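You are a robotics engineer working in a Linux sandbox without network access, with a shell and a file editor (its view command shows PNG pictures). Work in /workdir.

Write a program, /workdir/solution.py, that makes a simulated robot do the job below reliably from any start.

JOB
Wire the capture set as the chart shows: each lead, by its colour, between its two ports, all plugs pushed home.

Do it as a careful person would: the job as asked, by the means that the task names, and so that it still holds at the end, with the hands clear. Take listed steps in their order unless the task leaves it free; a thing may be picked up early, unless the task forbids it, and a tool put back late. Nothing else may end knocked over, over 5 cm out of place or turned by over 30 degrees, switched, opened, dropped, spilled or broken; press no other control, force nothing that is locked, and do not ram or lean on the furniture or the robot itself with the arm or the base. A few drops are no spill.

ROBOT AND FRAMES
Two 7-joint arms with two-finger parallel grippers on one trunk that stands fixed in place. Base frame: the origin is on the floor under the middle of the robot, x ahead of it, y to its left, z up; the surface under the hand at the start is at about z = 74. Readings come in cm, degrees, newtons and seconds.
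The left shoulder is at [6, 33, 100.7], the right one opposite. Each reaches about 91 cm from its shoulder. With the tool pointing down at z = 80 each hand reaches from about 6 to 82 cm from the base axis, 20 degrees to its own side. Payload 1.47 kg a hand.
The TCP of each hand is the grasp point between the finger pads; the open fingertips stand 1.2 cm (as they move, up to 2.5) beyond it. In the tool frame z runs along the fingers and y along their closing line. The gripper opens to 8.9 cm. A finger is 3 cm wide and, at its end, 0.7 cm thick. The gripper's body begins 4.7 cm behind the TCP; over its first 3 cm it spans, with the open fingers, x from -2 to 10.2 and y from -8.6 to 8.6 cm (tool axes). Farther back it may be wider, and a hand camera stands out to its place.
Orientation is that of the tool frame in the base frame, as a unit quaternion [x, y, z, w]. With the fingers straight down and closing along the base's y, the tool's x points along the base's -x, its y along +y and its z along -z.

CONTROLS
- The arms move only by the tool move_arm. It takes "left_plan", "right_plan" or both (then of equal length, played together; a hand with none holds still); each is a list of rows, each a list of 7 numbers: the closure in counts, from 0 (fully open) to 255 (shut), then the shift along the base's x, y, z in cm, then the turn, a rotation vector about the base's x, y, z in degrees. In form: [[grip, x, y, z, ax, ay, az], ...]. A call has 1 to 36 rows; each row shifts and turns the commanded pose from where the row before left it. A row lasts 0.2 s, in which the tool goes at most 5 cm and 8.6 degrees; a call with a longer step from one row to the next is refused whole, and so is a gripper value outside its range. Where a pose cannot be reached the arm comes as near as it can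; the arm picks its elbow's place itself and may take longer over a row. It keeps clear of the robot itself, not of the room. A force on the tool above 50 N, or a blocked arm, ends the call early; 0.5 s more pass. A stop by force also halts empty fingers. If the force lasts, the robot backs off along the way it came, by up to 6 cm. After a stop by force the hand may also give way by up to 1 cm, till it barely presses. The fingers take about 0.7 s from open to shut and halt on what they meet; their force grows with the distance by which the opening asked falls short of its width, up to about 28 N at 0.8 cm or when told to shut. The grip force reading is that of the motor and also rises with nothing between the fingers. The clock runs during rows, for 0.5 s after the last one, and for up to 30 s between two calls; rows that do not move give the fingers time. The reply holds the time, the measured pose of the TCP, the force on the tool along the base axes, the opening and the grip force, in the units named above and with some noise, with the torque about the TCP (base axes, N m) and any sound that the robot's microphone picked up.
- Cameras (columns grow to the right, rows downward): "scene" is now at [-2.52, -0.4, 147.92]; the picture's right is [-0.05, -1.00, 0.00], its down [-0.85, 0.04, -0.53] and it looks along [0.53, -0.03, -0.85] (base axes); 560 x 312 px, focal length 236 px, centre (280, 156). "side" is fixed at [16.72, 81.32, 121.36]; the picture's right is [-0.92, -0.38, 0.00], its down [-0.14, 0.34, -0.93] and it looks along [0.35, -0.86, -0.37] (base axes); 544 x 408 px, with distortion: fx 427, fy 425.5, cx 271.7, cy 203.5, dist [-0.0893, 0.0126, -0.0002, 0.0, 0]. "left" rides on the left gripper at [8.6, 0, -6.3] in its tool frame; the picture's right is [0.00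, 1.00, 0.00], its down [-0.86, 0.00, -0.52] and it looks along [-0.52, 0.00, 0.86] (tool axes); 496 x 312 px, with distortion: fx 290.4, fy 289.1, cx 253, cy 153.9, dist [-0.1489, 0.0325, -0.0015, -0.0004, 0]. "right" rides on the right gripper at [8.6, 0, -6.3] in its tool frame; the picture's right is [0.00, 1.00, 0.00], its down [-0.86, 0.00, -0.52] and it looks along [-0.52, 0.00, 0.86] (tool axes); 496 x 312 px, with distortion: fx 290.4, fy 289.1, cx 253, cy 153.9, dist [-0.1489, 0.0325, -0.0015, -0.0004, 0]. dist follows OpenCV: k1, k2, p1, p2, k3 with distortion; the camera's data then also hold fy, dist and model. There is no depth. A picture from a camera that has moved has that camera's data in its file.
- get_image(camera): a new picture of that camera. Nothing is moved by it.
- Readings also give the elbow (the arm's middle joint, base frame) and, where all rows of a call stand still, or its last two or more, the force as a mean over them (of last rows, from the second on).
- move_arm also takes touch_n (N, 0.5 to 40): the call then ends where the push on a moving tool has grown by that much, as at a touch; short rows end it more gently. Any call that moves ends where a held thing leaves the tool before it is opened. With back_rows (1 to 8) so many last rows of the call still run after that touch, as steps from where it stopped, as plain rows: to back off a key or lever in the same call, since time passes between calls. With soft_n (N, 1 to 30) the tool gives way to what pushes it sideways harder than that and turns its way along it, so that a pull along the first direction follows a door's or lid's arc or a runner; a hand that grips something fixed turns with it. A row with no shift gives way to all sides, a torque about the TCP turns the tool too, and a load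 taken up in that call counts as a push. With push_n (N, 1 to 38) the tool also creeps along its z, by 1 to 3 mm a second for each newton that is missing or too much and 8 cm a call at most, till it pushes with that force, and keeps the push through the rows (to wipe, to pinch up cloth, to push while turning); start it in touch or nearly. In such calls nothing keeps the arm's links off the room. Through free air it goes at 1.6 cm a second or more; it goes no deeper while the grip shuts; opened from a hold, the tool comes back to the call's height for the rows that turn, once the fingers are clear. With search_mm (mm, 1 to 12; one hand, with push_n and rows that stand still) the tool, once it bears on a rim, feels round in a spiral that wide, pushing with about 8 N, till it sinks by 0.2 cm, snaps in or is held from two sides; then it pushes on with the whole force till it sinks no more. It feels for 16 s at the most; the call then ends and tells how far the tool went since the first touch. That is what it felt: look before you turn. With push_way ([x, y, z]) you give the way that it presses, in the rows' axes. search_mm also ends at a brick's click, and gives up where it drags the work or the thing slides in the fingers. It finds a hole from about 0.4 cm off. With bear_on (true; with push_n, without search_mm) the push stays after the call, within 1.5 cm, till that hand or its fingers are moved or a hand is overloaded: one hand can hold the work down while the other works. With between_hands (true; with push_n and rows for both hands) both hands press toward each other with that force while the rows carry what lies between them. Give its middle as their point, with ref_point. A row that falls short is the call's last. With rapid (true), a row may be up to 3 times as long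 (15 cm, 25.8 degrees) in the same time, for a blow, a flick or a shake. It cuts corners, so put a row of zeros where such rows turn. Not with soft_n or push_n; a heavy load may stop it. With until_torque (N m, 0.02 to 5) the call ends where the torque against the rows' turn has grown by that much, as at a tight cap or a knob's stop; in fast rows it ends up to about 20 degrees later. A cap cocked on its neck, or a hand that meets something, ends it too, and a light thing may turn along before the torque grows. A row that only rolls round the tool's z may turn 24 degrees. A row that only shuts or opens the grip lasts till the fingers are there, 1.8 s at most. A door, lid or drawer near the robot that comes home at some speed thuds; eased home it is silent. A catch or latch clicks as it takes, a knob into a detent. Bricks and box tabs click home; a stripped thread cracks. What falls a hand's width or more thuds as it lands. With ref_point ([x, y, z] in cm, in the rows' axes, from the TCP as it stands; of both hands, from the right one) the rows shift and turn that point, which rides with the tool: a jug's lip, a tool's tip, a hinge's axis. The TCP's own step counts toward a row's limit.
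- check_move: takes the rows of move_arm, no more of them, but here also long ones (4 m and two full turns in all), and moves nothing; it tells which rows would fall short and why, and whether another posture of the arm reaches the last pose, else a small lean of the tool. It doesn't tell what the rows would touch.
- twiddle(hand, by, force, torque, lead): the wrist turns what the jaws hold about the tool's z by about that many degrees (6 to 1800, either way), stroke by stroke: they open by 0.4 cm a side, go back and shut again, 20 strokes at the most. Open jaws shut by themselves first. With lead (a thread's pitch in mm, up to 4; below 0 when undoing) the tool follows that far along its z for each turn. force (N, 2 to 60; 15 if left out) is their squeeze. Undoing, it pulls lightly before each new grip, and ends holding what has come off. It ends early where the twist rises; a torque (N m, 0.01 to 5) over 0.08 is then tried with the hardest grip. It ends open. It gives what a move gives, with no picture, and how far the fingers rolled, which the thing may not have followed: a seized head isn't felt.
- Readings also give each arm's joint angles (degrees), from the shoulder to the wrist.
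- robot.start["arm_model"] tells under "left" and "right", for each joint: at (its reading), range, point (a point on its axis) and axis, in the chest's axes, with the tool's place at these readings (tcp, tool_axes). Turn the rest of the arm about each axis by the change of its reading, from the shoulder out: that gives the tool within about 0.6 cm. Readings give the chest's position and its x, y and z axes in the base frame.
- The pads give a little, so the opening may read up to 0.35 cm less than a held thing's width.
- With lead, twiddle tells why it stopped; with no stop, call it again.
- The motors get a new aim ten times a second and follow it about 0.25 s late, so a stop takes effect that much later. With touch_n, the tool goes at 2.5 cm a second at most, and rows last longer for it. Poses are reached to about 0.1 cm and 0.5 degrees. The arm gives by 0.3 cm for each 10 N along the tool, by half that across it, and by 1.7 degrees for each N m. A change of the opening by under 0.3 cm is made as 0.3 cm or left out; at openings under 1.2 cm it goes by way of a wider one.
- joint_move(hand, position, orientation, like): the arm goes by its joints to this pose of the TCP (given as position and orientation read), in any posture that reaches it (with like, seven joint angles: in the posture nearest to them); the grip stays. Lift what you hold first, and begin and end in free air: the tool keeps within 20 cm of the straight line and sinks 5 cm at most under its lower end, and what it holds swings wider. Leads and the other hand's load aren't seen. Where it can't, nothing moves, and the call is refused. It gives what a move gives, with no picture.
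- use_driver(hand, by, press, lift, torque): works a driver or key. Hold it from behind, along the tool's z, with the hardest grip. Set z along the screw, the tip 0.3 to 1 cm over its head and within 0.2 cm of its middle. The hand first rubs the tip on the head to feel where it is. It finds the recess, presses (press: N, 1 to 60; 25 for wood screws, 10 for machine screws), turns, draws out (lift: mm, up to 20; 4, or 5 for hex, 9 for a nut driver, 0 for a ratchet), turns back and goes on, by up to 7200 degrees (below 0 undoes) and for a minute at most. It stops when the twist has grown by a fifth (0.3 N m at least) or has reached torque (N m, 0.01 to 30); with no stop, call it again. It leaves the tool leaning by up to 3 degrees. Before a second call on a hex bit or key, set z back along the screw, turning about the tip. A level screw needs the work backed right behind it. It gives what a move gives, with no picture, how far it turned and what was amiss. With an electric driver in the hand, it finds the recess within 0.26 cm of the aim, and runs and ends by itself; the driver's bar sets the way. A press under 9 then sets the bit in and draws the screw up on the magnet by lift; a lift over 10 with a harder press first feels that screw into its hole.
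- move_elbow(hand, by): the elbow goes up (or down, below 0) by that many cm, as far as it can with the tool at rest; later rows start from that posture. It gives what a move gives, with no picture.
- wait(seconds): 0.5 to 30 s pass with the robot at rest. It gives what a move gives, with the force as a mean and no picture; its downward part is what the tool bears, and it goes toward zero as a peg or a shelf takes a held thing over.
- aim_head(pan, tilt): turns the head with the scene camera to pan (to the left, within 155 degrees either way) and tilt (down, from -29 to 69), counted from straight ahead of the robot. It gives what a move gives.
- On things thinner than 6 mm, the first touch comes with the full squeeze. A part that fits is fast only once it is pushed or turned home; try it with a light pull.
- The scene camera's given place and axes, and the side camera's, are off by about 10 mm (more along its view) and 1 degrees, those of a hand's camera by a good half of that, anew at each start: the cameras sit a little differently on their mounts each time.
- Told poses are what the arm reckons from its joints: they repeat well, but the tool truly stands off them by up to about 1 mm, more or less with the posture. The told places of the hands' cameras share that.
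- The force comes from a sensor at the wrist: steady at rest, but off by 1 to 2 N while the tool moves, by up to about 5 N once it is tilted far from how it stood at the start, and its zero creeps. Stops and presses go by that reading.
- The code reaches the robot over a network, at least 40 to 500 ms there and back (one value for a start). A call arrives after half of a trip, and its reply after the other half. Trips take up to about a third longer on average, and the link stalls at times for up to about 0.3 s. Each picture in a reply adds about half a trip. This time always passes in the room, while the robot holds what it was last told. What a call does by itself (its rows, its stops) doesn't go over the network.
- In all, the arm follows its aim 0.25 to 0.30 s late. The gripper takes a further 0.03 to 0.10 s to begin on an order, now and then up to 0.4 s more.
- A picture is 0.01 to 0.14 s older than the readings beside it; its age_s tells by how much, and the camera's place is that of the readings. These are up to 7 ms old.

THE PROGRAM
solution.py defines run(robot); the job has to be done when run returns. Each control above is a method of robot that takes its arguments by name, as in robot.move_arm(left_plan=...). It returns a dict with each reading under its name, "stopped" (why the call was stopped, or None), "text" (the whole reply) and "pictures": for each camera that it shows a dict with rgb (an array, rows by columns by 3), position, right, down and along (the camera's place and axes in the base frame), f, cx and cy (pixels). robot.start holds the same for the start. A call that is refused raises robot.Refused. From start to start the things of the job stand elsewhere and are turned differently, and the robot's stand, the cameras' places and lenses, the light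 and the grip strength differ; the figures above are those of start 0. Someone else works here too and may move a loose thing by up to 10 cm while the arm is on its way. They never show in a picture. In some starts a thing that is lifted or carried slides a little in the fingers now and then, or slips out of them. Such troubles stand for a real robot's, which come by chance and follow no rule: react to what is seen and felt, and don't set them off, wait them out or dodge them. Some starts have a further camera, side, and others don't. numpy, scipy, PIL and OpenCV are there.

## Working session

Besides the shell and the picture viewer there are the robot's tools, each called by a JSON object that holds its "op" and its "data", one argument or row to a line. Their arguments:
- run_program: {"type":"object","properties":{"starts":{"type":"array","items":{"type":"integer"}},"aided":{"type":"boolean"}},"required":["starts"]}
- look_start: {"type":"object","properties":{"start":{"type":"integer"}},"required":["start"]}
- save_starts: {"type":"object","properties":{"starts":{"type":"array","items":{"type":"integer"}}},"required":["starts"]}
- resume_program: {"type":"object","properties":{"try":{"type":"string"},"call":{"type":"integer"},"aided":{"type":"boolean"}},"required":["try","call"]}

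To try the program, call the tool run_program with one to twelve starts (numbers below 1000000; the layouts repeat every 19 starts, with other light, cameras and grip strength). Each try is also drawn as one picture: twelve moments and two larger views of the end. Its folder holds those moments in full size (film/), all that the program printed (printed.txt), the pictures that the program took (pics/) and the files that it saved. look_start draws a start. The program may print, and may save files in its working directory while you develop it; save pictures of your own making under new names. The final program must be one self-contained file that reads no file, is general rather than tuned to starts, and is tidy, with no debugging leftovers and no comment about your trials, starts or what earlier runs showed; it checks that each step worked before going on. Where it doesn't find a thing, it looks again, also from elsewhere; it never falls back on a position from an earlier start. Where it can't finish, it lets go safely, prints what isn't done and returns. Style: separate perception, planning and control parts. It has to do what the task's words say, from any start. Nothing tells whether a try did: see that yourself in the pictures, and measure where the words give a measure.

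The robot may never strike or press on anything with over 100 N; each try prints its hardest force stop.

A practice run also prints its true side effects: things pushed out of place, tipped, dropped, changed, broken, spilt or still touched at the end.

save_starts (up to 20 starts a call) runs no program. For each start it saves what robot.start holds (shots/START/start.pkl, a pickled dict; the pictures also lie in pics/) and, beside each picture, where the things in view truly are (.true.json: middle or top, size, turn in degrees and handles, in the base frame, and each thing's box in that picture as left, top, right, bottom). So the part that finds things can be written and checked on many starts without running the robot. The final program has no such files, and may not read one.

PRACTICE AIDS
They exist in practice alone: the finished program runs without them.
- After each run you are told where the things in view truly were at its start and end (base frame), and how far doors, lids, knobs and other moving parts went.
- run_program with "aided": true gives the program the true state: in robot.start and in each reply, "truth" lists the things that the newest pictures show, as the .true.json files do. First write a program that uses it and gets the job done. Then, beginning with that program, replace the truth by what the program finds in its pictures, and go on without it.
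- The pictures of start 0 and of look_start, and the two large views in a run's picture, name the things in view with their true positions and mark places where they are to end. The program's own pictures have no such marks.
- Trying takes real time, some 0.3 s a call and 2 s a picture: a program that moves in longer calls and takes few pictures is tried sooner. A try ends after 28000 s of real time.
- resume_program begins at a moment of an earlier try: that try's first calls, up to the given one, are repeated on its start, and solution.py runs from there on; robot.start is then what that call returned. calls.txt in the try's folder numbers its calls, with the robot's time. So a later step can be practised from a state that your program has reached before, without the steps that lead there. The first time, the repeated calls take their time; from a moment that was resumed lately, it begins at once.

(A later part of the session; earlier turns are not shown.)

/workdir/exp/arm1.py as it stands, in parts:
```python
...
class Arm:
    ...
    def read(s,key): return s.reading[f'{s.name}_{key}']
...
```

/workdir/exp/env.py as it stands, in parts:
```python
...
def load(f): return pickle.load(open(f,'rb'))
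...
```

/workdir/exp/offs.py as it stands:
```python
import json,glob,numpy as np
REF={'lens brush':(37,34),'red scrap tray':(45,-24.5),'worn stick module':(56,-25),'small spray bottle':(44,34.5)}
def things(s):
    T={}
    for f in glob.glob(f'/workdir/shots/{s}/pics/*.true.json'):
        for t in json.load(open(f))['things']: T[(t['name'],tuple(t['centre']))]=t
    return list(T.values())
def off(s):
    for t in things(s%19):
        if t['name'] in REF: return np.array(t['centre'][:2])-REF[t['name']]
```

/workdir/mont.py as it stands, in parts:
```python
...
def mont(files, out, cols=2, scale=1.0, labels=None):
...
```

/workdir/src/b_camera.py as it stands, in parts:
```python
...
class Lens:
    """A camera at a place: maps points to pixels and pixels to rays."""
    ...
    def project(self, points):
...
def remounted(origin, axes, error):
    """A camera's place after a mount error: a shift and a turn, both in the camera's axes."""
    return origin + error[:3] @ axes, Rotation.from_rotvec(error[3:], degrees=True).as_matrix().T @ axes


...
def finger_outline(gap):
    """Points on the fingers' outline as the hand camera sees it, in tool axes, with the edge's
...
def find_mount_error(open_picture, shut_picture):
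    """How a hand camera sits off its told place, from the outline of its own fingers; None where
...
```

View /workdir/v/a.png

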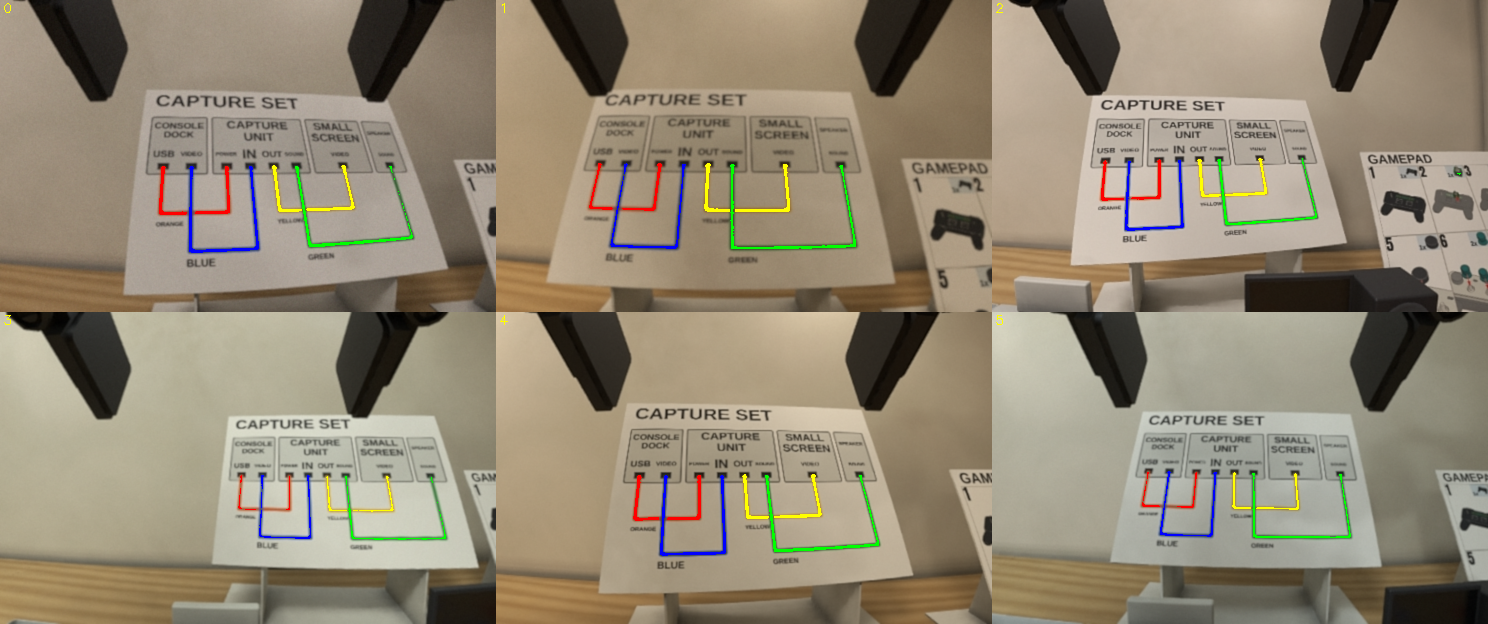

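```bash
cd /workdir; ls; ls src exp; cat src/a_head.py src/b_camera.py
```

```text
exp
mont.py
pics
runs
shots
solution.py
src
start0
t1.py
tab.py
v
exp:
arm0.py
arm1.py
cal.pkl
cal.py
env.py
geo.py
lib.py
mounts.pkl
mounts1.0.pkl
mounts1.6.pkl
mounts2.2.pkl
offs.py
p1.py
proto.py

src:
a_head.py
b_camera.py
c_ports.py
"""Wire the capture set as its chart shows.

The robot finds the ports and reads the chart, lays the leads out so that none is in another's
way, and then takes each plug to its port and pushes it home. Units: cm, degrees, newtons.
"""
import heapq
import itertools
from dataclasses import dataclass

import cv2
import numpy as np
from scipy import ndimage
from scipy.optimize import least_squares
from scipy.spatial import cKDTree
from scipy.spatial.transform import Rotation

# ======================================================================================
# What is known of the kit and of the robot
# ======================================================================================


@dataclass(frozen=True)
class Kind:
    """A sort of plug: the size of its moulded body, the length of its metal tip, its port's shape."""
    length: float
    width: float
    height: float
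    tip: float
    round_port: bool

    @property
    def half(self):
        return np.array([self.length, self.width, self.height]) / 2


KINDS = {
    "orange": Kind(3.0, 1.7, 1.1, 0.9, False),
    "blue": Kind(3.0, 2.1, 1.2, 0.9, False),
    "yellow": Kind(3.0, 2.1, 1.2, 0.9, False),
    "green": Kind(3.0, 1.2, 1.2, 1.4, True),
}
BOOT_LENGTH = 1.2
CABLE_RADIUS = 0.18
NOMINAL_TABLE = 74.0

SIDES = {"left": 1, "right": -1}
FULLY_OPEN = 8.87
UP = np.array([0.0, 0.0, 1.0])
CAMERA_ORIGIN = np.array([8.63, 0.0, -6.35])
CAMERA_AXES = np.array([[0.0, 1.0, 0.0], [-0.8558, 0.0, -0.5173], [-0.5173, 0.0, 0.8558]])


def fingertip(gap):
    """How far the fingertips stand beyond the TCP at this opening."""
    return np.interp(gap, [0, 2.7, 3.7, 5.4, FULLY_OPEN], [2.53, 2.53, 2.46, 2.23, 1.22])


def heading(yaw):
    """The level unit vector at this angle from the base's x."""
    return np.array([np.cos(np.radians(yaw)), np.sin(np.radians(yaw)), 0.0])


def bearing(vector):
    return float(np.degrees(np.arctan2(vector[1], vector[0])))


def wrap(angle):
    return (angle + 180) % 360 - 180


def unit(vectors):
    return vectors / np.maximum(np.linalg.norm(vectors, axis=-1, keepdims=True), 1e-9)


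def tool_rotation(yaw, pitch=0.0):
    """Fingers down and closing along y, then leaned forward by pitch and turned by yaw."""
    return Rotation.from_euler("yz", [-pitch, yaw], degrees=True) * Rotation.from_quat([0, 1, 0, 0])


# ======================================================================================
# Perception: cameras
# ======================================================================================


class Lens:
    """A camera at a place: maps points to pixels and pixels to rays."""

    def __init__(self, picture, origin, axes):
        self.origin, self.axes = origin, axes
        self.focal = np.array([picture["f"], picture.get("fy", picture["f"])], float)
        self.centre = np.array([picture["cx"], picture["cy"]], float)
        self.distortion = np.array(picture.get("dist", np.zeros(5)), float)

    def project(self, points):
        local = (np.asarray(points, float) - self.origin) @ self.axes.T
        depth = np.maximum(local[..., 2], 1e-3)
        x, y = local[..., 0] / depth, local[..., 1] / depth
        r2 = np.minimum(x * x + y * y, 2.0)
        k1, k2, p1, p2, k3 = self.distortion
        radial = 1 + r2 * (k1 + r2 * (k2 + r2 * k3))
        u = x * radial + 2 * p1 * x * y + p2 * (r2 + 2 * x * x)
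        v = y * radial + p1 * (r2 + 2 * y * y) + 2 * p2 * x * y
        return np.stack([u, v], -1) * self.focal + self.centre

    def rays(self, pixels):
        seen = ((np.asarray(pixels, float) - self.centre) / self.focal).reshape(-1, 1, 2)
        ideal = cv2.undistortPoints(seen, np.eye(3), self.distortion).reshape(-1, 2)
        return unit(np.c_[ideal, np.ones(len(ideal))] @ self.axes)


def told_place(picture):
    return np.array(picture["position"], float), np.array([picture[k] for k in ("right", "down", "along")], float)


def remounted(origin, axes, error):
    """A camera's place after a mount error: a shift and a turn, both in the camera's axes."""
    return origin + error[:3] @ axes, Rotation.from_rotvec(error[3:], degrees=True).as_matrix().T @ axes


def read_pixels(image, pixels, outside=0.0):
    return ndimage.map_coordinates(image, [pixels[..., 1], pixels[..., 0]], order=1, cval=outside)


def finger_outline(gap):
    """Points on the fingers' outline as the hand camera sees it, in tool axes, with the edge's
    direction and the direction out of the finger at each."""
    shut = gap < 0.5
    edges = [((1.54, 0.33, 0.0), (1.54, 0.57, 0.0), (0, 0, 1), 4),
             ((1.54, 0.69, -0.2), (1.54, 0.69, -0.85), (0, 1, 0), 6),
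             ((0.73, 1.39, -1.3), (0.73, 1.39, -2.9), (0, 1, 0), 8)]
    if shut:
        edges += [((0.73, 0.9, -0.9), (0.73, 1.2, -0.9), (0, 0, 1), 4)]
        tip = np.array([0, -0.087, fingertip(0)])
    else:
        edges += [((1.0, 0, 0.12), (-1.0, 0, 0.12), (0, -1, 0), 8),
                  ((-1.54, 0, -0.4), (-1.54, 0, -2.0), (0, -1, 0), 8)]
        tip = np.array([0, gap / 2 + 0.038, fingertip(gap) + 0.105])
    points = np.vstack([np.linspace(a, b, n) + tip for a, b, _, n in edges])
    along = np.vstack([np.tile(np.subtract(b, a), (n, 1)) for a, b, _, n in edges])
    outward = np.vstack([np.tile(way, (n, 1)) for _, _, way, n in edges])
    return [np.vstack([part, part * [1, -1, 1]]) for part in (points, along, outward)]


def nearest_edge(image, pixels, normals, reach):
    """Where the image brightens most steeply along each normal."""
    steps = np.arange(-reach, reach + 0.01, 0.25)
    slope = np.gradient(read_pixels(image, pixels[:, None] + steps[:, None] * normals[:, None]), axis=1)
    near_peak = np.abs(steps - steps[slope.argmax(1)][:, None]) < 2.5
    weight = np.clip(slope - slope.max(1, keepdims=True) / 2, 0, None) * near_peak + 1e-9
    return pixels + normals * ((weight * steps).sum(1) / weight.sum(1))[:, None]


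def find_mount_error(open_picture, shut_picture):
    """How a hand camera sits off its told place, from the outline of its own fingers; None where
    the outline was not found."""
    pictures, outlines = (open_picture, shut_picture), (finger_outline(FULLY_OPEN), finger_outline(0))
    images = [cv2.GaussianBlur(p["rgb"].max(2).astype(float), (0, 0), 0.8) for p in pictures]

    def drawn(guess):
        lens = Lens(open_picture, *remounted(CAMERA_ORIGIN, CAMERA_AXES, guess[:6]))
        for points, along, outward in outlines:
            pixels = lens.project(points)
            normals = unit(lens.project(points + 0.01 * along) - pixels)[:, ::-1] * [1, -1]
            normals *= np.sign(((lens.project(points + 0.01 * outward) - pixels) * normals).sum(1))[:, None]
            yield pixels + guess[6] * normals, normals

    guess = np.zeros(7)
    shifts = np.mgrid[-44:45:2, -44:45:2].reshape(2, -1).T[:, None]
    contrast = 0
    for image, (pixels, normals) in zip(images, drawn(guess)):
        level = np.log(image + 10)
        step = read_pixels(level, pixels + shifts + 4 * normals) - read_pixels(level, pixels + shifts - 4 * normals)
        contrast = contrast + np.clip(step, 0, 0.5).sum(1)
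    guess[:2] = -shifts[contrast.argmax(), 0] * np.linalg.norm(CAMERA_ORIGIN) / open_picture["f"]

    for reach in (14, 10, 6, 3, 3):
        edges = [(nearest_edge(image, pixels, normals, reach), normals)
                 for image, (pixels, normals) in zip(images, drawn(guess))]

        def misses(trial):
            offsets = [((pixels - edge) * normals).sum(1) for (pixels, _), (edge, normals) in zip(drawn(trial), edges)]
            return np.concatenate(offsets + [trial * [0.2, 0.2, 0.2, 0.3, 0.3, 0.3, reach / 10]])

        fit = least_squares(misses, guess, loss="cauchy", f_scale=reach / 12)
        guess = fit.x
    return guess[:6] if np.median(np.abs(fit.fun)) < 0.4 else None


def chroma(rgb):
    """Two colour ratios that do not change with brightness."""
    level = np.log(cv2.GaussianBlur(rgb.astype(np.float32), (0, 0), 0.6) + 6)
    return np.dstack([level[..., 0] - level[..., 1], level[..., 1] - level[..., 2]])


class View(Lens):
    """A picture, taken from its true place, with its colours counted from the bench top's."""

    def __init__(self, picture, mount_error, bench_chroma):
        super().__init__(picture, *remounted(*told_place(picture), mount_error))
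        self.rgb = picture["rgb"]
        self.tint = chroma(self.rgb) - bench_chroma
        self.level = np.log(self.rgb.mean(2, dtype=np.float32) + 10)

    def sample(self, image, points, outside=0.0):
        return read_pixels(image, self.project(points), outside)

    def sees(self, points, margin=4):
        pixels = self.project(points)
        return ((pixels > margin) & (pixels < np.array(self.rgb.shape[1::-1]) - 1 - margin)).all(-1)
```

```bash
cd /workdir; cat src/c_ports.py; cat exp/env.py exp/arm0.py exp/arm1.py; sed -n '/^def run/,$p' solution.py
```

```text
# ======================================================================================
# Perception: the ports and the chart
# ======================================================================================


@dataclass
class Port:
    place: np.ndarray
    is_round: bool


def face_grid(x, ys, zs):
    y, z = np.meshgrid(ys, zs)
    return np.dstack([np.full_like(y, x), y, z])


def find_face(views, table, candidates):
    """The x of the devices' fronts: the upright plane on which neighbouring views agree best."""
    details = [ndimage.gaussian_filter(v.level, 0.8) - ndimage.gaussian_filter(v.level, 3) for v in views]
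    heights = table + np.arange(0.5, 5.5, 0.08)

    def agreement(x):
        total = 0.0
        for (a, first), (b, second) in itertools.pairwise(zip(views, details)):
            grid = face_grid(x, (a.origin[1] + b.origin[1]) / 2 + np.arange(-9, 9, 0.08), heights)
            p, q = (np.diff(view.sample(image, grid), axis=1) for view, image in ((a, first), (b, second)))
            total += (p * q).sum() / np.sqrt((p * p).sum() * (q * q).sum() + 1e-9)
        return total

    rough = max(candidates, key=agreement)
    return float(max(rough + np.arange(-0.2, 0.21, 0.04), key=agreement))


def port_likeness(face, scale, half_width, is_round):
    """For each point of a picture of the fronts: the share of its surroundings that is explained by
    a dark hole with a light rim."""
    z, y = np.mgrid[-0.75:0.751:1 / scale, -half_width - 0.7:half_width + 0.701:1 / scale]
    y -= y.mean()
    outside = np.hypot(y, z) - half_width if is_round else np.maximum(np.abs(y) - half_width, np.abs(z) - 0.27)
    hole, rim = (ndimage.gaussian_filter(m.astype(float), 0.08 * scale) for m in (outside < 0, abs(outside - 0.06) < 0.06))
    basis = np.linalg.qr(np.stack([p.ravel() for p in (np.ones_like(y), y, z, rim - hole, rim + hole)], 1))[0]
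    parts = [cv2.filter2D(face, -1, column.reshape(y.shape)) for column in basis.T]
    spread = cv2.filter2D(face * face, -1, np.ones_like(y)) - sum(part ** 2 for part in parts[:3])
    right_way = parts[3] * np.sign(basis[:, 3] @ (rim - hole).ravel()) > 0
    return right_way * (parts[3] ** 2 + parts[4] ** 2) / (spread + 1e-4 * y.size)


def find_ports(views, face_x, table, count):
    """The row of ports on the devices' fronts, from left to right; None unless that many show."""
    scale = 20
    stands = [view.origin[1] for view in views]
    ys = np.arange(max(stands) + 14, min(stands) - 14, -1 / scale)
    zs = table + np.arange(0.5, 6.0, 1 / scale)
    grid = face_grid(face_x, ys, zs)
    weights = [view.sees(grid) * np.exp(-((ys - view.origin[1]) / 7) ** 2) + 1e-9 for view in views]
    face = sum(w * view.sample(view.level, grid) for w, view in zip(weights, views)) / sum(weights)
    face = ndimage.gaussian_filter(face, 0.05 * scale)

    shapes = [(0.2, True), (0.66, False), (0.76, False)]
    likeness = np.array([port_likeness(face, scale, *shape) for shape in shapes])
    best = likeness.max(0)
    peaks = np.argwhere((best == ndimage.maximum_filter(best, (scale, 2 * scale))) & (best > 0.3))
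    rows = [sorted((tuple(p) for p in peaks if abs(p[0] - row) <= 0.2 * scale), key=lambda p: -best[p])[:count]
            for row in peaks[:, 0]]
    row = max(rows, key=lambda found: sum(best[p] for p in found), default=[])
    if len(row) < count:
        return None
    DEBUG.append((face, best, row, peaks))
    height = np.mean([zs[p[0]] for p in row])
    return [Port(np.array([face_x, ys[p[1]], height]), shapes[likeness[:, p[0], p[1]].argmax()][1])
            for p in sorted(row, key=lambda p: p[1])]


CHART_HUES = {"orange": (5, 56), "yellow": (62, 95), "green": (115, 175), "blue": (210, 265)}


def read_chart(picture):
    """For each colour, the numbers of its two ports, counted from the left; None if unreadable.
    The chart draws each lead as a bracket that hangs from its two ports."""
    rgb = picture["rgb"] if picture["down"][2] < 0 else picture["rgb"][::-1, ::-1]
    tint = chroma(rgb)
    light = rgb.min(2) > np.percentile(rgb.min(2), 50)
    tint -= np.median(tint[light], axis=0)
    strong = np.linalg.norm(tint, axis=2) > 0.42
    hue = np.degrees(np.arctan2(tint[..., 1], tint[..., 0])) % 360
    paper = ndimage.uniform_filter((np.linalg.norm(tint, axis=2) < 0.25) * 1.0, 31) > 0.4

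    ends = []
    for colour, (low, high) in CHART_HUES.items():
        line = strong & paper & (hue > low) & (hue < high)
        labels, found = ndimage.label(ndimage.binary_dilation(line, iterations=5))
        if not found:
            return None
        v, u = np.nonzero(line & (labels == 1 + np.bincount(labels[line])[1:].argmax()))
        upper = v < np.percentile(v, 20)
        middle = (u[upper].min() + u[upper].max()) / 2
        for side in (u < middle, u >= middle):
            if not side.any():
                return None
            top = side & (v <= v[side].min() + 3)
            ends.append((u[top].mean(), v[top].mean(), colour))
    ends.sort()
    u, v = np.array([end[:2] for end in ends]).T
    if np.diff(u).min() < 5 or np.abs(np.polyval(np.polyfit(u, v, 1), u) - v).max() > 6:
        return None
    return {colour: [k for k, end in enumerate(ends) if end[2] == colour] for colour in CHART_HUES}


import sys,glob,pickle,os,time; sys.path[:0]=['/workdir/exp','/workdir']
from mont import mont
from offs import off
def load(f): return pickle.load(open(f,'rb'))
for _f in sorted(glob.glob('/workdir/src/[a-y]_*.py')): exec(compile(open(_f).read(),_f,'exec'))
S9=[2,3,4,5,6,7,8,10,11,12,14,17]
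def told_mount(s,h):
    st=load(f'/workdir/shots/{s}/start.pkl'); o,a=told_place(st['pictures'][h]); R=Rotation.from_quat(st[h+'_orientation'])
    return R.inv().apply(o-st[h+'_position']),R.inv().apply(a)
import numpy as np, cv2, pickle
from scipy.optimize import least_squares
from scipy.spatial.transform import Rotation

def tool_rotation(yaw, pitch=0.0):
    return Rotation.from_euler("yz", [-pitch, yaw], degrees=True) * Rotation.from_quat([0, 1, 0, 0])

class Kinematics:
    EASY_LOW = np.array([-60, -90, -15, 25, -100, -30, -150.0])
    EASY_HIGH = np.array([130, 90, -15, 160, 100, 150, 150.0])
    def __init__(self, model, chest_position, chest_axes):
        axes = np.array(chest_axes, float)
        self.zero = np.array(model["at"], float)
        self.points = np.array(model["point"]) @ axes + chest_position
        self.axes = np.array(model["axis"]) @ axes
        self.axes /= np.linalg.norm(self.axes, axis=1)[:, None]
        self.tcp = np.array(model["tcp"]) @ axes + chest_position
        self.tool = (np.array(model["tool_axes"]) @ axes).T
        self.low, self.high = np.array(model["range"], float).T + [[5], [-5]]
        self.low[2], self.high[2] = -60, 30
    def forward(self, angles):
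        turns = Rotation.from_rotvec(self.axes * (angles - self.zero)[:, None], degrees=True).as_matrix()
        position, frame = self.tcp, self.tool
        for turn, point in zip(turns[::-1], self.points[::-1]):
            position, frame = point + turn @ (position - point), turn @ frame
        return position, frame
    def solve(self, position, rotation, seed):
        goal = rotation.as_matrix()
        def residual(angles):
            reached, frame = self.forward(angles)
            strain = (angles - np.clip(angles, self.EASY_LOW, self.EASY_HIGH)) * [1, 1, .3, 1, 1, 1, 1]
            return np.r_[reached - position, 10 * (frame - goal).ravel(), .01 * strain]
        fit = least_squares(residual, np.clip(seed, self.low + 1, self.high - 1), bounds=(self.low, self.high), x_scale=30, ftol=1e-4, max_nfev=40)
        return fit.x, np.abs(fit.fun[:12]).max(), 100*np.linalg.norm(fit.fun[12:])
    def posture(self, position, rotation):
        sols=[self.solve(position, rotation, np.array([45, 0, -15, 100, 0, 90, roll], float)) for roll in (-120, 0, 120)]
        return min(sols,key=lambda s:s[1]*300+s[2])
SIDE={'left':1,'right':-1}
def counts(gap): return float(np.interp(gap,[0,1.56,2.63,3.67,5.38,8.87],[255,210,180,150,100,0]))
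class Arm:
    def __init__(s,robot,name):
        s.robot=robot; s.name=name; s.reading=robot.start; s.closure=0
        s.kin=Kinematics(robot.start['arm_model'][name],robot.start['chest position'],robot.start['chest axes'])
    def read(s,key): return s.reading[f'{s.name}_{key}']
    @property
    def position(s): return np.array(s.read('position'))
    @property
    def rotation(s): return Rotation.from_quat(s.read('orientation'))
    def play(s,rows,**options):
        for k in range(0,len(rows),36):
            s.reading=s.robot.move_arm(**{f'{s.name}_plan':rows[k:k+36]},**options)
            if s.reading['stopped']:
                if not options: print('STOP',s.name,s.position,s.reading['stopped'][:150])
                break
        return s.reading
    def rows(s,path,step):
        p,R=s.position,s.rotation; rows=[]
        for q,Q in path:
            Q=Q or R; d=np.array(q,float)-p; rv=(Q*R.inv()).as_rotvec(degrees=True)
            n=int(max(1,np.ceil(np.linalg.norm(d)/step),np.ceil(np.linalg.norm(rv)/8)))
            rows+=[[s.closure,*map(float,d/n),*map(float,rv/n)]]*n; p,R=np.array(q,float),Q
        return rows
    def glide(s,*path,step=3.,rest=0,**options):
        r=s.play(s.rows(path,step)+[[s.closure,0,0,0,0,0,0]]*rest,**options)
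        e=np.linalg.norm(s.position-path[-1][0])
        if e>.4 and not options: print('SHORT',s.name,path[-1][0],s.position,s.read('joint angles'))
        return r
    def grip(s,gap):
        s.closure=counts(gap); return s.play([[s.closure,0,0,0,0,0,0]]*2)
    def travel(s,p,R,like=None):
        if s.position[2]<91: s.glide(([*s.position[:2],92],None))
        if like is None: like,e,_=s.kin.posture(np.array(p,float),R)
        try: s.reading=s.robot.joint_move(hand=s.name,position=[float(x) for x in p],orientation=R.as_quat().tolist(),like=[float(x) for x in like])
        except s.robot.Refused as e: print('REFUSED',s.name,p,e); return False
        if s.reading['stopped']: print('JSTOP',s.reading['stopped'])
        if np.abs(np.array(s.read('joint angles'))-like).max()>10: print('JOINTS',s.name,p,np.round(like),s.read('joint angles'))
        return True
    def park(s): return s.travel([27,42*SIDE[s.name],136],tool_rotation(70*SIDE[s.name]))
    def pic(s,name,camera=None):
        c=camera or s.name; r=s.robot.get_image(camera=c); p=dict(r['pictures'][c])
        p['state']={k:v for k,v in s.reading.items() if k not in('pictures','truth')}; p['truth']=r.get('truth'); p['hand']=s.name
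        pickle.dump(p,open(name+'.pkl','wb')); cv2.imwrite(name+'.png',p['rgb'][...,::-1]); return p
def offset(robot):
    REF={'lens brush':(37,34),'red scrap tray':(45,-24.5),'worn stick module':(56,-25),'small spray bottle':(44,34.5)}
    for t in robot.start['truth']:
        if t['name'] in REF: return np.array(t['centre'][:2])-REF[t['name']]
def run(robot):
    L,R=Arm(robot,'left'),Arm(robot,'right'); ox,oy=offset(robot)
    L.park(); R.park(); R.pic('scene','scene')
    for a in (L,R):
        n=a.name[0]
        a.travel([36,0,108],tool_rotation(0,-40)); a.grip(8.87); a.pic(n+'cal0'); a.grip(3.2); a.pic(n+'cal1'); a.grip(0); a.pic(n+'cal2')
        a.travel([40+ox,-2+oy+(6 if n=='l' else 0),108],tool_rotation(0,-26)); a.pic(n+'sur1'); a.grip(8.87); a.pic(n+'sur0')
        a.travel([45,8,105],tool_rotation(0,58)); a.pic(n+'chart')
        ys=[25,13,1,-11]
        if n=='r': ys=ys[::-1]
        a.travel([47+ox,ys[0]+oy,94],tool_rotation(0,32))
        for k,y in enumerate(ys):
            a.glide(([47+ox,y+oy,89],None),rest=1); a.pic(n+'port%d'%k)
        a.park()
    print('t',R.reading['clock'],R.read('elbow'))
```

```bash
cd /workdir; ls runs runs/009_start2 runs/008_start0 v | head -150; cat shots/0/pics/000_scene.true.json 2>/dev/null | head -c 3500
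```

```text
runs:
002_start0
003_start0
004_start0
005_start0
006_start0
007_start1
007_start9
008_start0
008_start1
008_start13
008_start9
009_start10
009_start11
009_start12
009_start14
009_start17
009_start2
009_start3
009_start4
009_start5
009_start6
009_start7
009_start8

runs/008_start0:
c01a.pkl
c01a.png
c01b.pkl
c01b.png
c01c.pkl
c01c.png
c01d.pkl
c01d.png
c01e.pkl
c01e.png
c01f.pkl
c01f.png
c02a.pkl
c02a.png
c02b.pkl
c02b.png
c02c.pkl
c02c.png
c02d.pkl
c02d.png
c02e.pkl
c02e.png
c02f.pkl
c02f.png
c03a.pkl
c03a.png
c03b.pkl
c03b.png
c03c.pkl
c03c.png
c03d.pkl
c03d.png
c03e.pkl
c03e.png
c03f.pkl
c03f.png
c04a.pkl
c04a.png
c04b.pkl
c04b.png
c04c.pkl
c04c.png
c04d.pkl
c04d.png
c04e.pkl
c04e.png
c04f.pkl
c04f.png
calls.txt
film
film.png
pics
printed.txt
s01.pkl
s01.png
s02.pkl
s02.png
s03.pkl
s03.png
s04.pkl
s04.png
s05.pkl
s05.png
solution.py

runs/009_start2:
calls.txt
film
film.png
lcal0.pkl
lcal0.png
lcal1.pkl
lcal1.png
lcal2.pkl
lcal2.png
lchart.pkl
lchart.png
lport0.pkl
lport0.png
lport1.pkl
lport1.png
lport2.pkl
lport2.png
lport3.pkl
lport3.png
lsur0.pkl
lsur0.png
lsur1.pkl
lsur1.png
pics
printed.txt
rcal0.pkl
rcal0.png
rcal1.pkl
rcal1.png
rcal2.pkl
rcal2.png
rchart.pkl
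rchart.png
rport0.pkl
rport0.png
rport1.pkl
rport1.png
rport2.pkl
rport2.png
rport3.pkl
rport3.png
rsur0.pkl
rsur0.png
rsur1.pkl
rsur1.png
scene.pkl
scene.png
solution.py

v:
a.png
b.png
c.png
{"time_s": 0.0, "things": [{"name": "orange lead", "centre": [36.4, 4.2, 74.3], "corners": [[29.2, 3.7, 74.2], [44.1, -0.1, 74.5], [45.2, 4.6, 74.5], [29.7, 6.9, 74.2]], "top_z": 74.6, "box": [256, 151, 278, 192]}, {"name": "orange plug", "centre": [47.9, 4.0, 74.5], "size": [1.7, 1.1, 3.9], "yaw": -103.0, "tilt": 90, "foot_top_z": [74.0, 75.1], "box": [263, 140, 269, 151]}, {"name": "orange plug", "centre": [46.8, -0.7, 74.5], "size": [1.7, 1.1, 3.9], "yaw": -103.0, "tilt": 90, "foot_top_z": [74.0, 75.1], "box": [276, 142, 281, 153]}, {"name": "blue lead", "centre": [32.0, -12.0, 74.3], "corners": [[24.9, -11.0, 74.2], [25.4, -14.5, 74.2], [40.7, -13.8, 74.6], [40.3, -9.0, 74.6]], "top_z": 74.6, "box": [302, 159, 324, 202]}, {"name": "blue plug", "centre": [43.1, -8.8, 74.6], "size": [2.1, 1.2, 3.9], "yaw": -86.0, "tilt": 90, "foot_top_z": [74.0, 75.2], "box": [297, 149, 304, 161]}, {"name": "blue plug", "centre": [43.4, -13.5, 74.6], "size": [2.1, 1.2, 3.9], "yaw": -86.0, "tilt": 90, "foot_top_z": [74.0, 75.2], "box": [310, 148, 317, 160]}, {"name": "yellow lead", "centre": [33.7, 20.9, 74.3], "corners": [[26.6, 22.0, 74.2], [26.8, 18.8, 74.2], [42.2, 18.5, 74.6], [42.3, 23.3, 74.6]], "top_z": 74.6, "box": [209, 160, 228, 202]}, {"name": "yellow plug", "centre": [45.0, 23.3, 74.6], "size": [2.1, 1.2, 3.9], "yaw": -90.0, "tilt": 90, "foot_top_z": [74.0, 75.2], "box": [211, 149, 218, 160]}, {"name": "yellow plug", "centre": [45.0, 18.5, 74.6], "size": [2.1, 1.2, 3.9], "yaw": -90.0, "tilt": 90, "foot_top_z": [74.0, 75.2], "box": [224, 148, 231, 160]}, {"name": "green lead", "centre":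 [43.9, 14.5, 74.5], "corners": [[38.6, 10.2, 74.2], [41.8, 8.2, 74.2], [49.1, 22.6, 74.6], [48.1, 22.7, 74.6]], "top_z": 75.1, "box": [216, 144, 256, 168]}, {"name": "green plug", "centre": [52.0, 22.0, 74.6], "size": [1.2, 1.2, 4.4], "yaw": -103.0, "tilt": 90, "foot_top_z": [74.0, 75.2], "box": [217, 133, 222, 144]}, {"name": "green plug", "centre": [51.0, 17.3, 74.6], "size": [1.2, 1.2, 4.4], "yaw": -101.0, "tilt": 90, "foot_top_z": [74.0, 75.2], "box": [229, 135, 234, 146]}, {"name": "lens brush", "centre": [37.0, 34.0, 78.4], "size": [2.3, 2.3, 8.8], "yaw": -90.0, "tilt": 0, "foot_top_z": [74.0, 82.8], "box": [170, 160, 185, 177]}, {"name": "small spray bottle", "centre": [44.0, 34.5, 79.3], "size": [3.2, 3.2, 10.6], "yaw": -90.0, "tilt": 0, "foot_top_z": [74.0, 84.6], "box": [171, 139, 189, 161]}, {"name": "red scrap tray", "centre": [45.0, -24.5, 75.0], "size": [8.5, 7.5, 2.0], "yaw": -90.0, "tilt": 0, "foot_top_z": [74.0, 76.0], "box": [329, 138, 356, 157]}, {"name": "worn stick module", "centre": [56.0, -25.0, 76.0], "size": [2.0, 2.0, 2.8], "yaw": -90.0, "tilt": 0, "foot_top_z": [74.6, 77.4], "box": [335, 120, 342, 127]}]}
```

View /workdir/start0/pics/000_side.png

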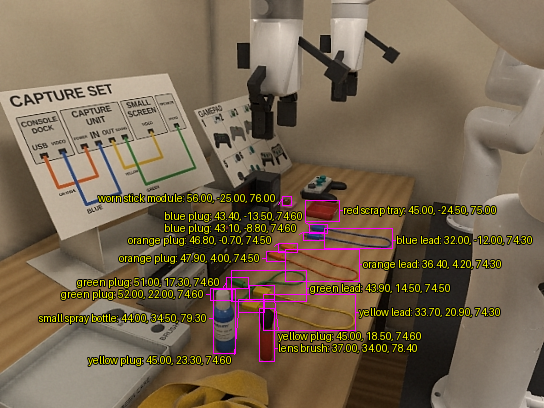

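```bash
cd /workdir; python3 mont.py v/a.png 3 1.0 runs/009_start{2,3,4,5,6,7,8,10,11,12,14,17}/rsur0.png; cat mont.py; cat /tmp/c.py
```

```text
import sys, cv2, numpy as np
def mont(files, out, cols=2, scale=1.0, labels=None):
    ims=[cv2.imread(f) if isinstance(f,str) else f for f in files]
    ims=[cv2.resize(i,None,fx=scale,fy=scale,interpolation=cv2.INTER_CUBIC) for i in ims]
    h=max(i.shape[0] for i in ims); w=max(i.shape[1] for i in ims)
    rows=(len(ims)+cols-1)//cols
    M=np.zeros((rows*h,cols*w,3),np.uint8)
    for k,i in enumerate(ims):
        r,c=divmod(k,cols); M[r*h:r*h+i.shape[0],c*w:c*w+i.shape[1]]=i
        lab=labels[k] if labels else (files[k][-28:] if isinstance(files[k],str) else str(k))
        cv2.putText(M,lab,(c*w+3,r*h+12),0,0.42,(0,255,255),1)
    cv2.imwrite(out,M)
if __name__=='__main__':
    mont(sys.argv[4:],sys.argv[1],int(sys.argv[2]),float(sys.argv[3]))
exec(open('/workdir/exp/env.py').read())
M={}; W={}
for s in S9:
    for h in 'lr':
        L=lambda n:load(f'runs/009_start{s}/{h}{n}.pkl')
        ch=read_chart(L('chart')); M[s,h]=find_mount_error(L('cal0'),L('cal2'))
        if ch!={'orange':[0,2],'blue':[1,3],'yellow':[4,6],'green':[5,7]} or M[s,h] is None: print(s,h,ch,M[s,h])
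        x,y=np.meshgrid(np.arange(30,44,.3),np.arange(-20,20,.3)); X=np.dstack([x,y,x*0+74])
        w=[]
        for n in ('cal0','cal2','sur0','sur1'):
            v=View(L(n),M[s,h],0); w.append([np.median(v.sample(i,X)) for i in (v.tint[...,0],v.tint[...,1],v.level)])
        W[s,h]=np.array(w[1][:2]); 
        if s<6: print(s,h,np.round(w,2).tolist())
pickle.dump((M,W),open('exp/mounts.pkl','wb'))
import matplotlib; matplotlib.use('Agg'); import matplotlib.pyplot as plt
fig,ax=plt.subplots(1,3,figsize=(18,7))
for s in S9:
    ox,oy=off(s)
    for h in 'lr':
        v=View(load(f'runs/009_start{s}/{h}sur1.pkl'),M[s,h],W[s,h])
        x,y=np.meshgrid(np.arange(17,56,.2)+ox,np.arange(-30,42,.2)+oy); uv=v.project(np.dstack([x,y,x*0+74])).reshape(-1,2); uv=uv[(uv>0).all(1)&(uv<[495,311]).all(1)].round().astype(int)
        t=v.tint[uv[:,1],uv[:,0]]; c=v.rgb[uv[:,1],uv[:,0]]; l=np.log(c.max(1)+6.); l-=np.median(l); k=np.nonzero(np.hypot(*t.T)>.1)[0][::7]
        col=np.clip(c[k]/np.median(c.max(1))*.7,0,1)
        ax[0].scatter(t[k,0],t[k,1],c=col,s=1); hue=np.degrees(np.arctan2(t[k,1],t[k,0])); hue=(hue+60)%360-60
        ax[1].scatter(hue,np.hypot(*t[k].T),c=col,s=1); kk=np.hypot(*t[k].T)>.2; ax[2].scatter(hue[kk],l[k][kk],c=col[kk],s=1)
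for a in ax: a.grid()
plt.tight_layout(); plt.savefig('v/a.png')
```

View /workdir/v/a.png

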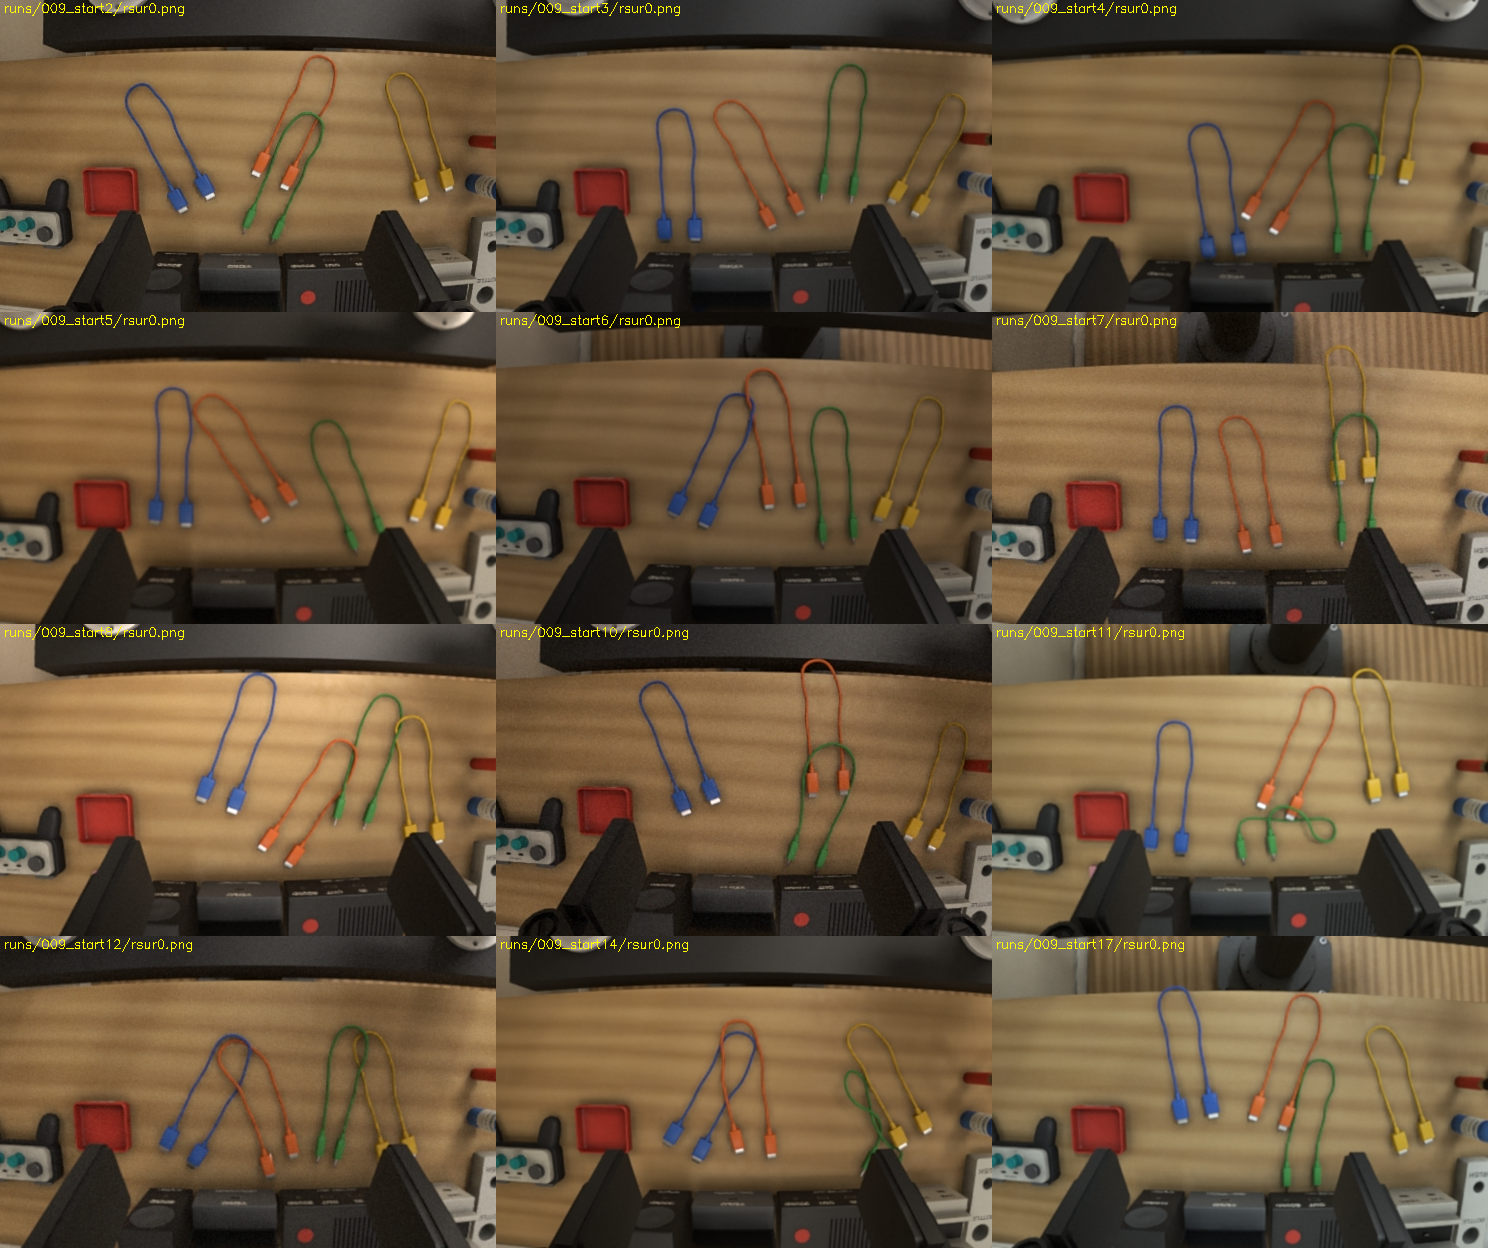

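```bash
cd /workdir; cat > /tmp/d.py <<'E'
exec(open('/workdir/exp/env.py').read())
ims=[]
for s,h in [(8,'r'),(12,'r'),(2,'r')]:
    L=lambda n:load(f'runs/009_start{s}/{h}{n}.pkl')
    e=find_mount_error(L('cal0'),L('cal2')); print(s,h,e)
    for n,g in (('cal0',FULLY_OPEN),('cal2',0)):
        p=L(n); im=np.clip((p['rgb']/255.)**.6*255,0,255).astype(np.uint8)[...,::-1].copy()
        im=cv2.resize(im,None,fx=1.5,fy=1.5)
        for err,c in ((np.zeros(6),(0,0,255)),(e,(0,255,0))):
            if err is None: continue
            lens=Lens(p,*remounted(CAMERA_ORIGIN,CAMERA_AXES,err))
            for u in lens.project(finger_outline(g)[0]): cv2.circle(im,tuple(int(x) for x in u*1.5),1,c,-1)
        ims.append(im)
mont(ims,'v/a.png',2)
E
python3 /tmp/d.py
```

```text
8 r None
12 r None
2 r [-0.23844209 -0.03955908 -0.0892093  -0.28294692  0.12649235 -0.13347505]
```

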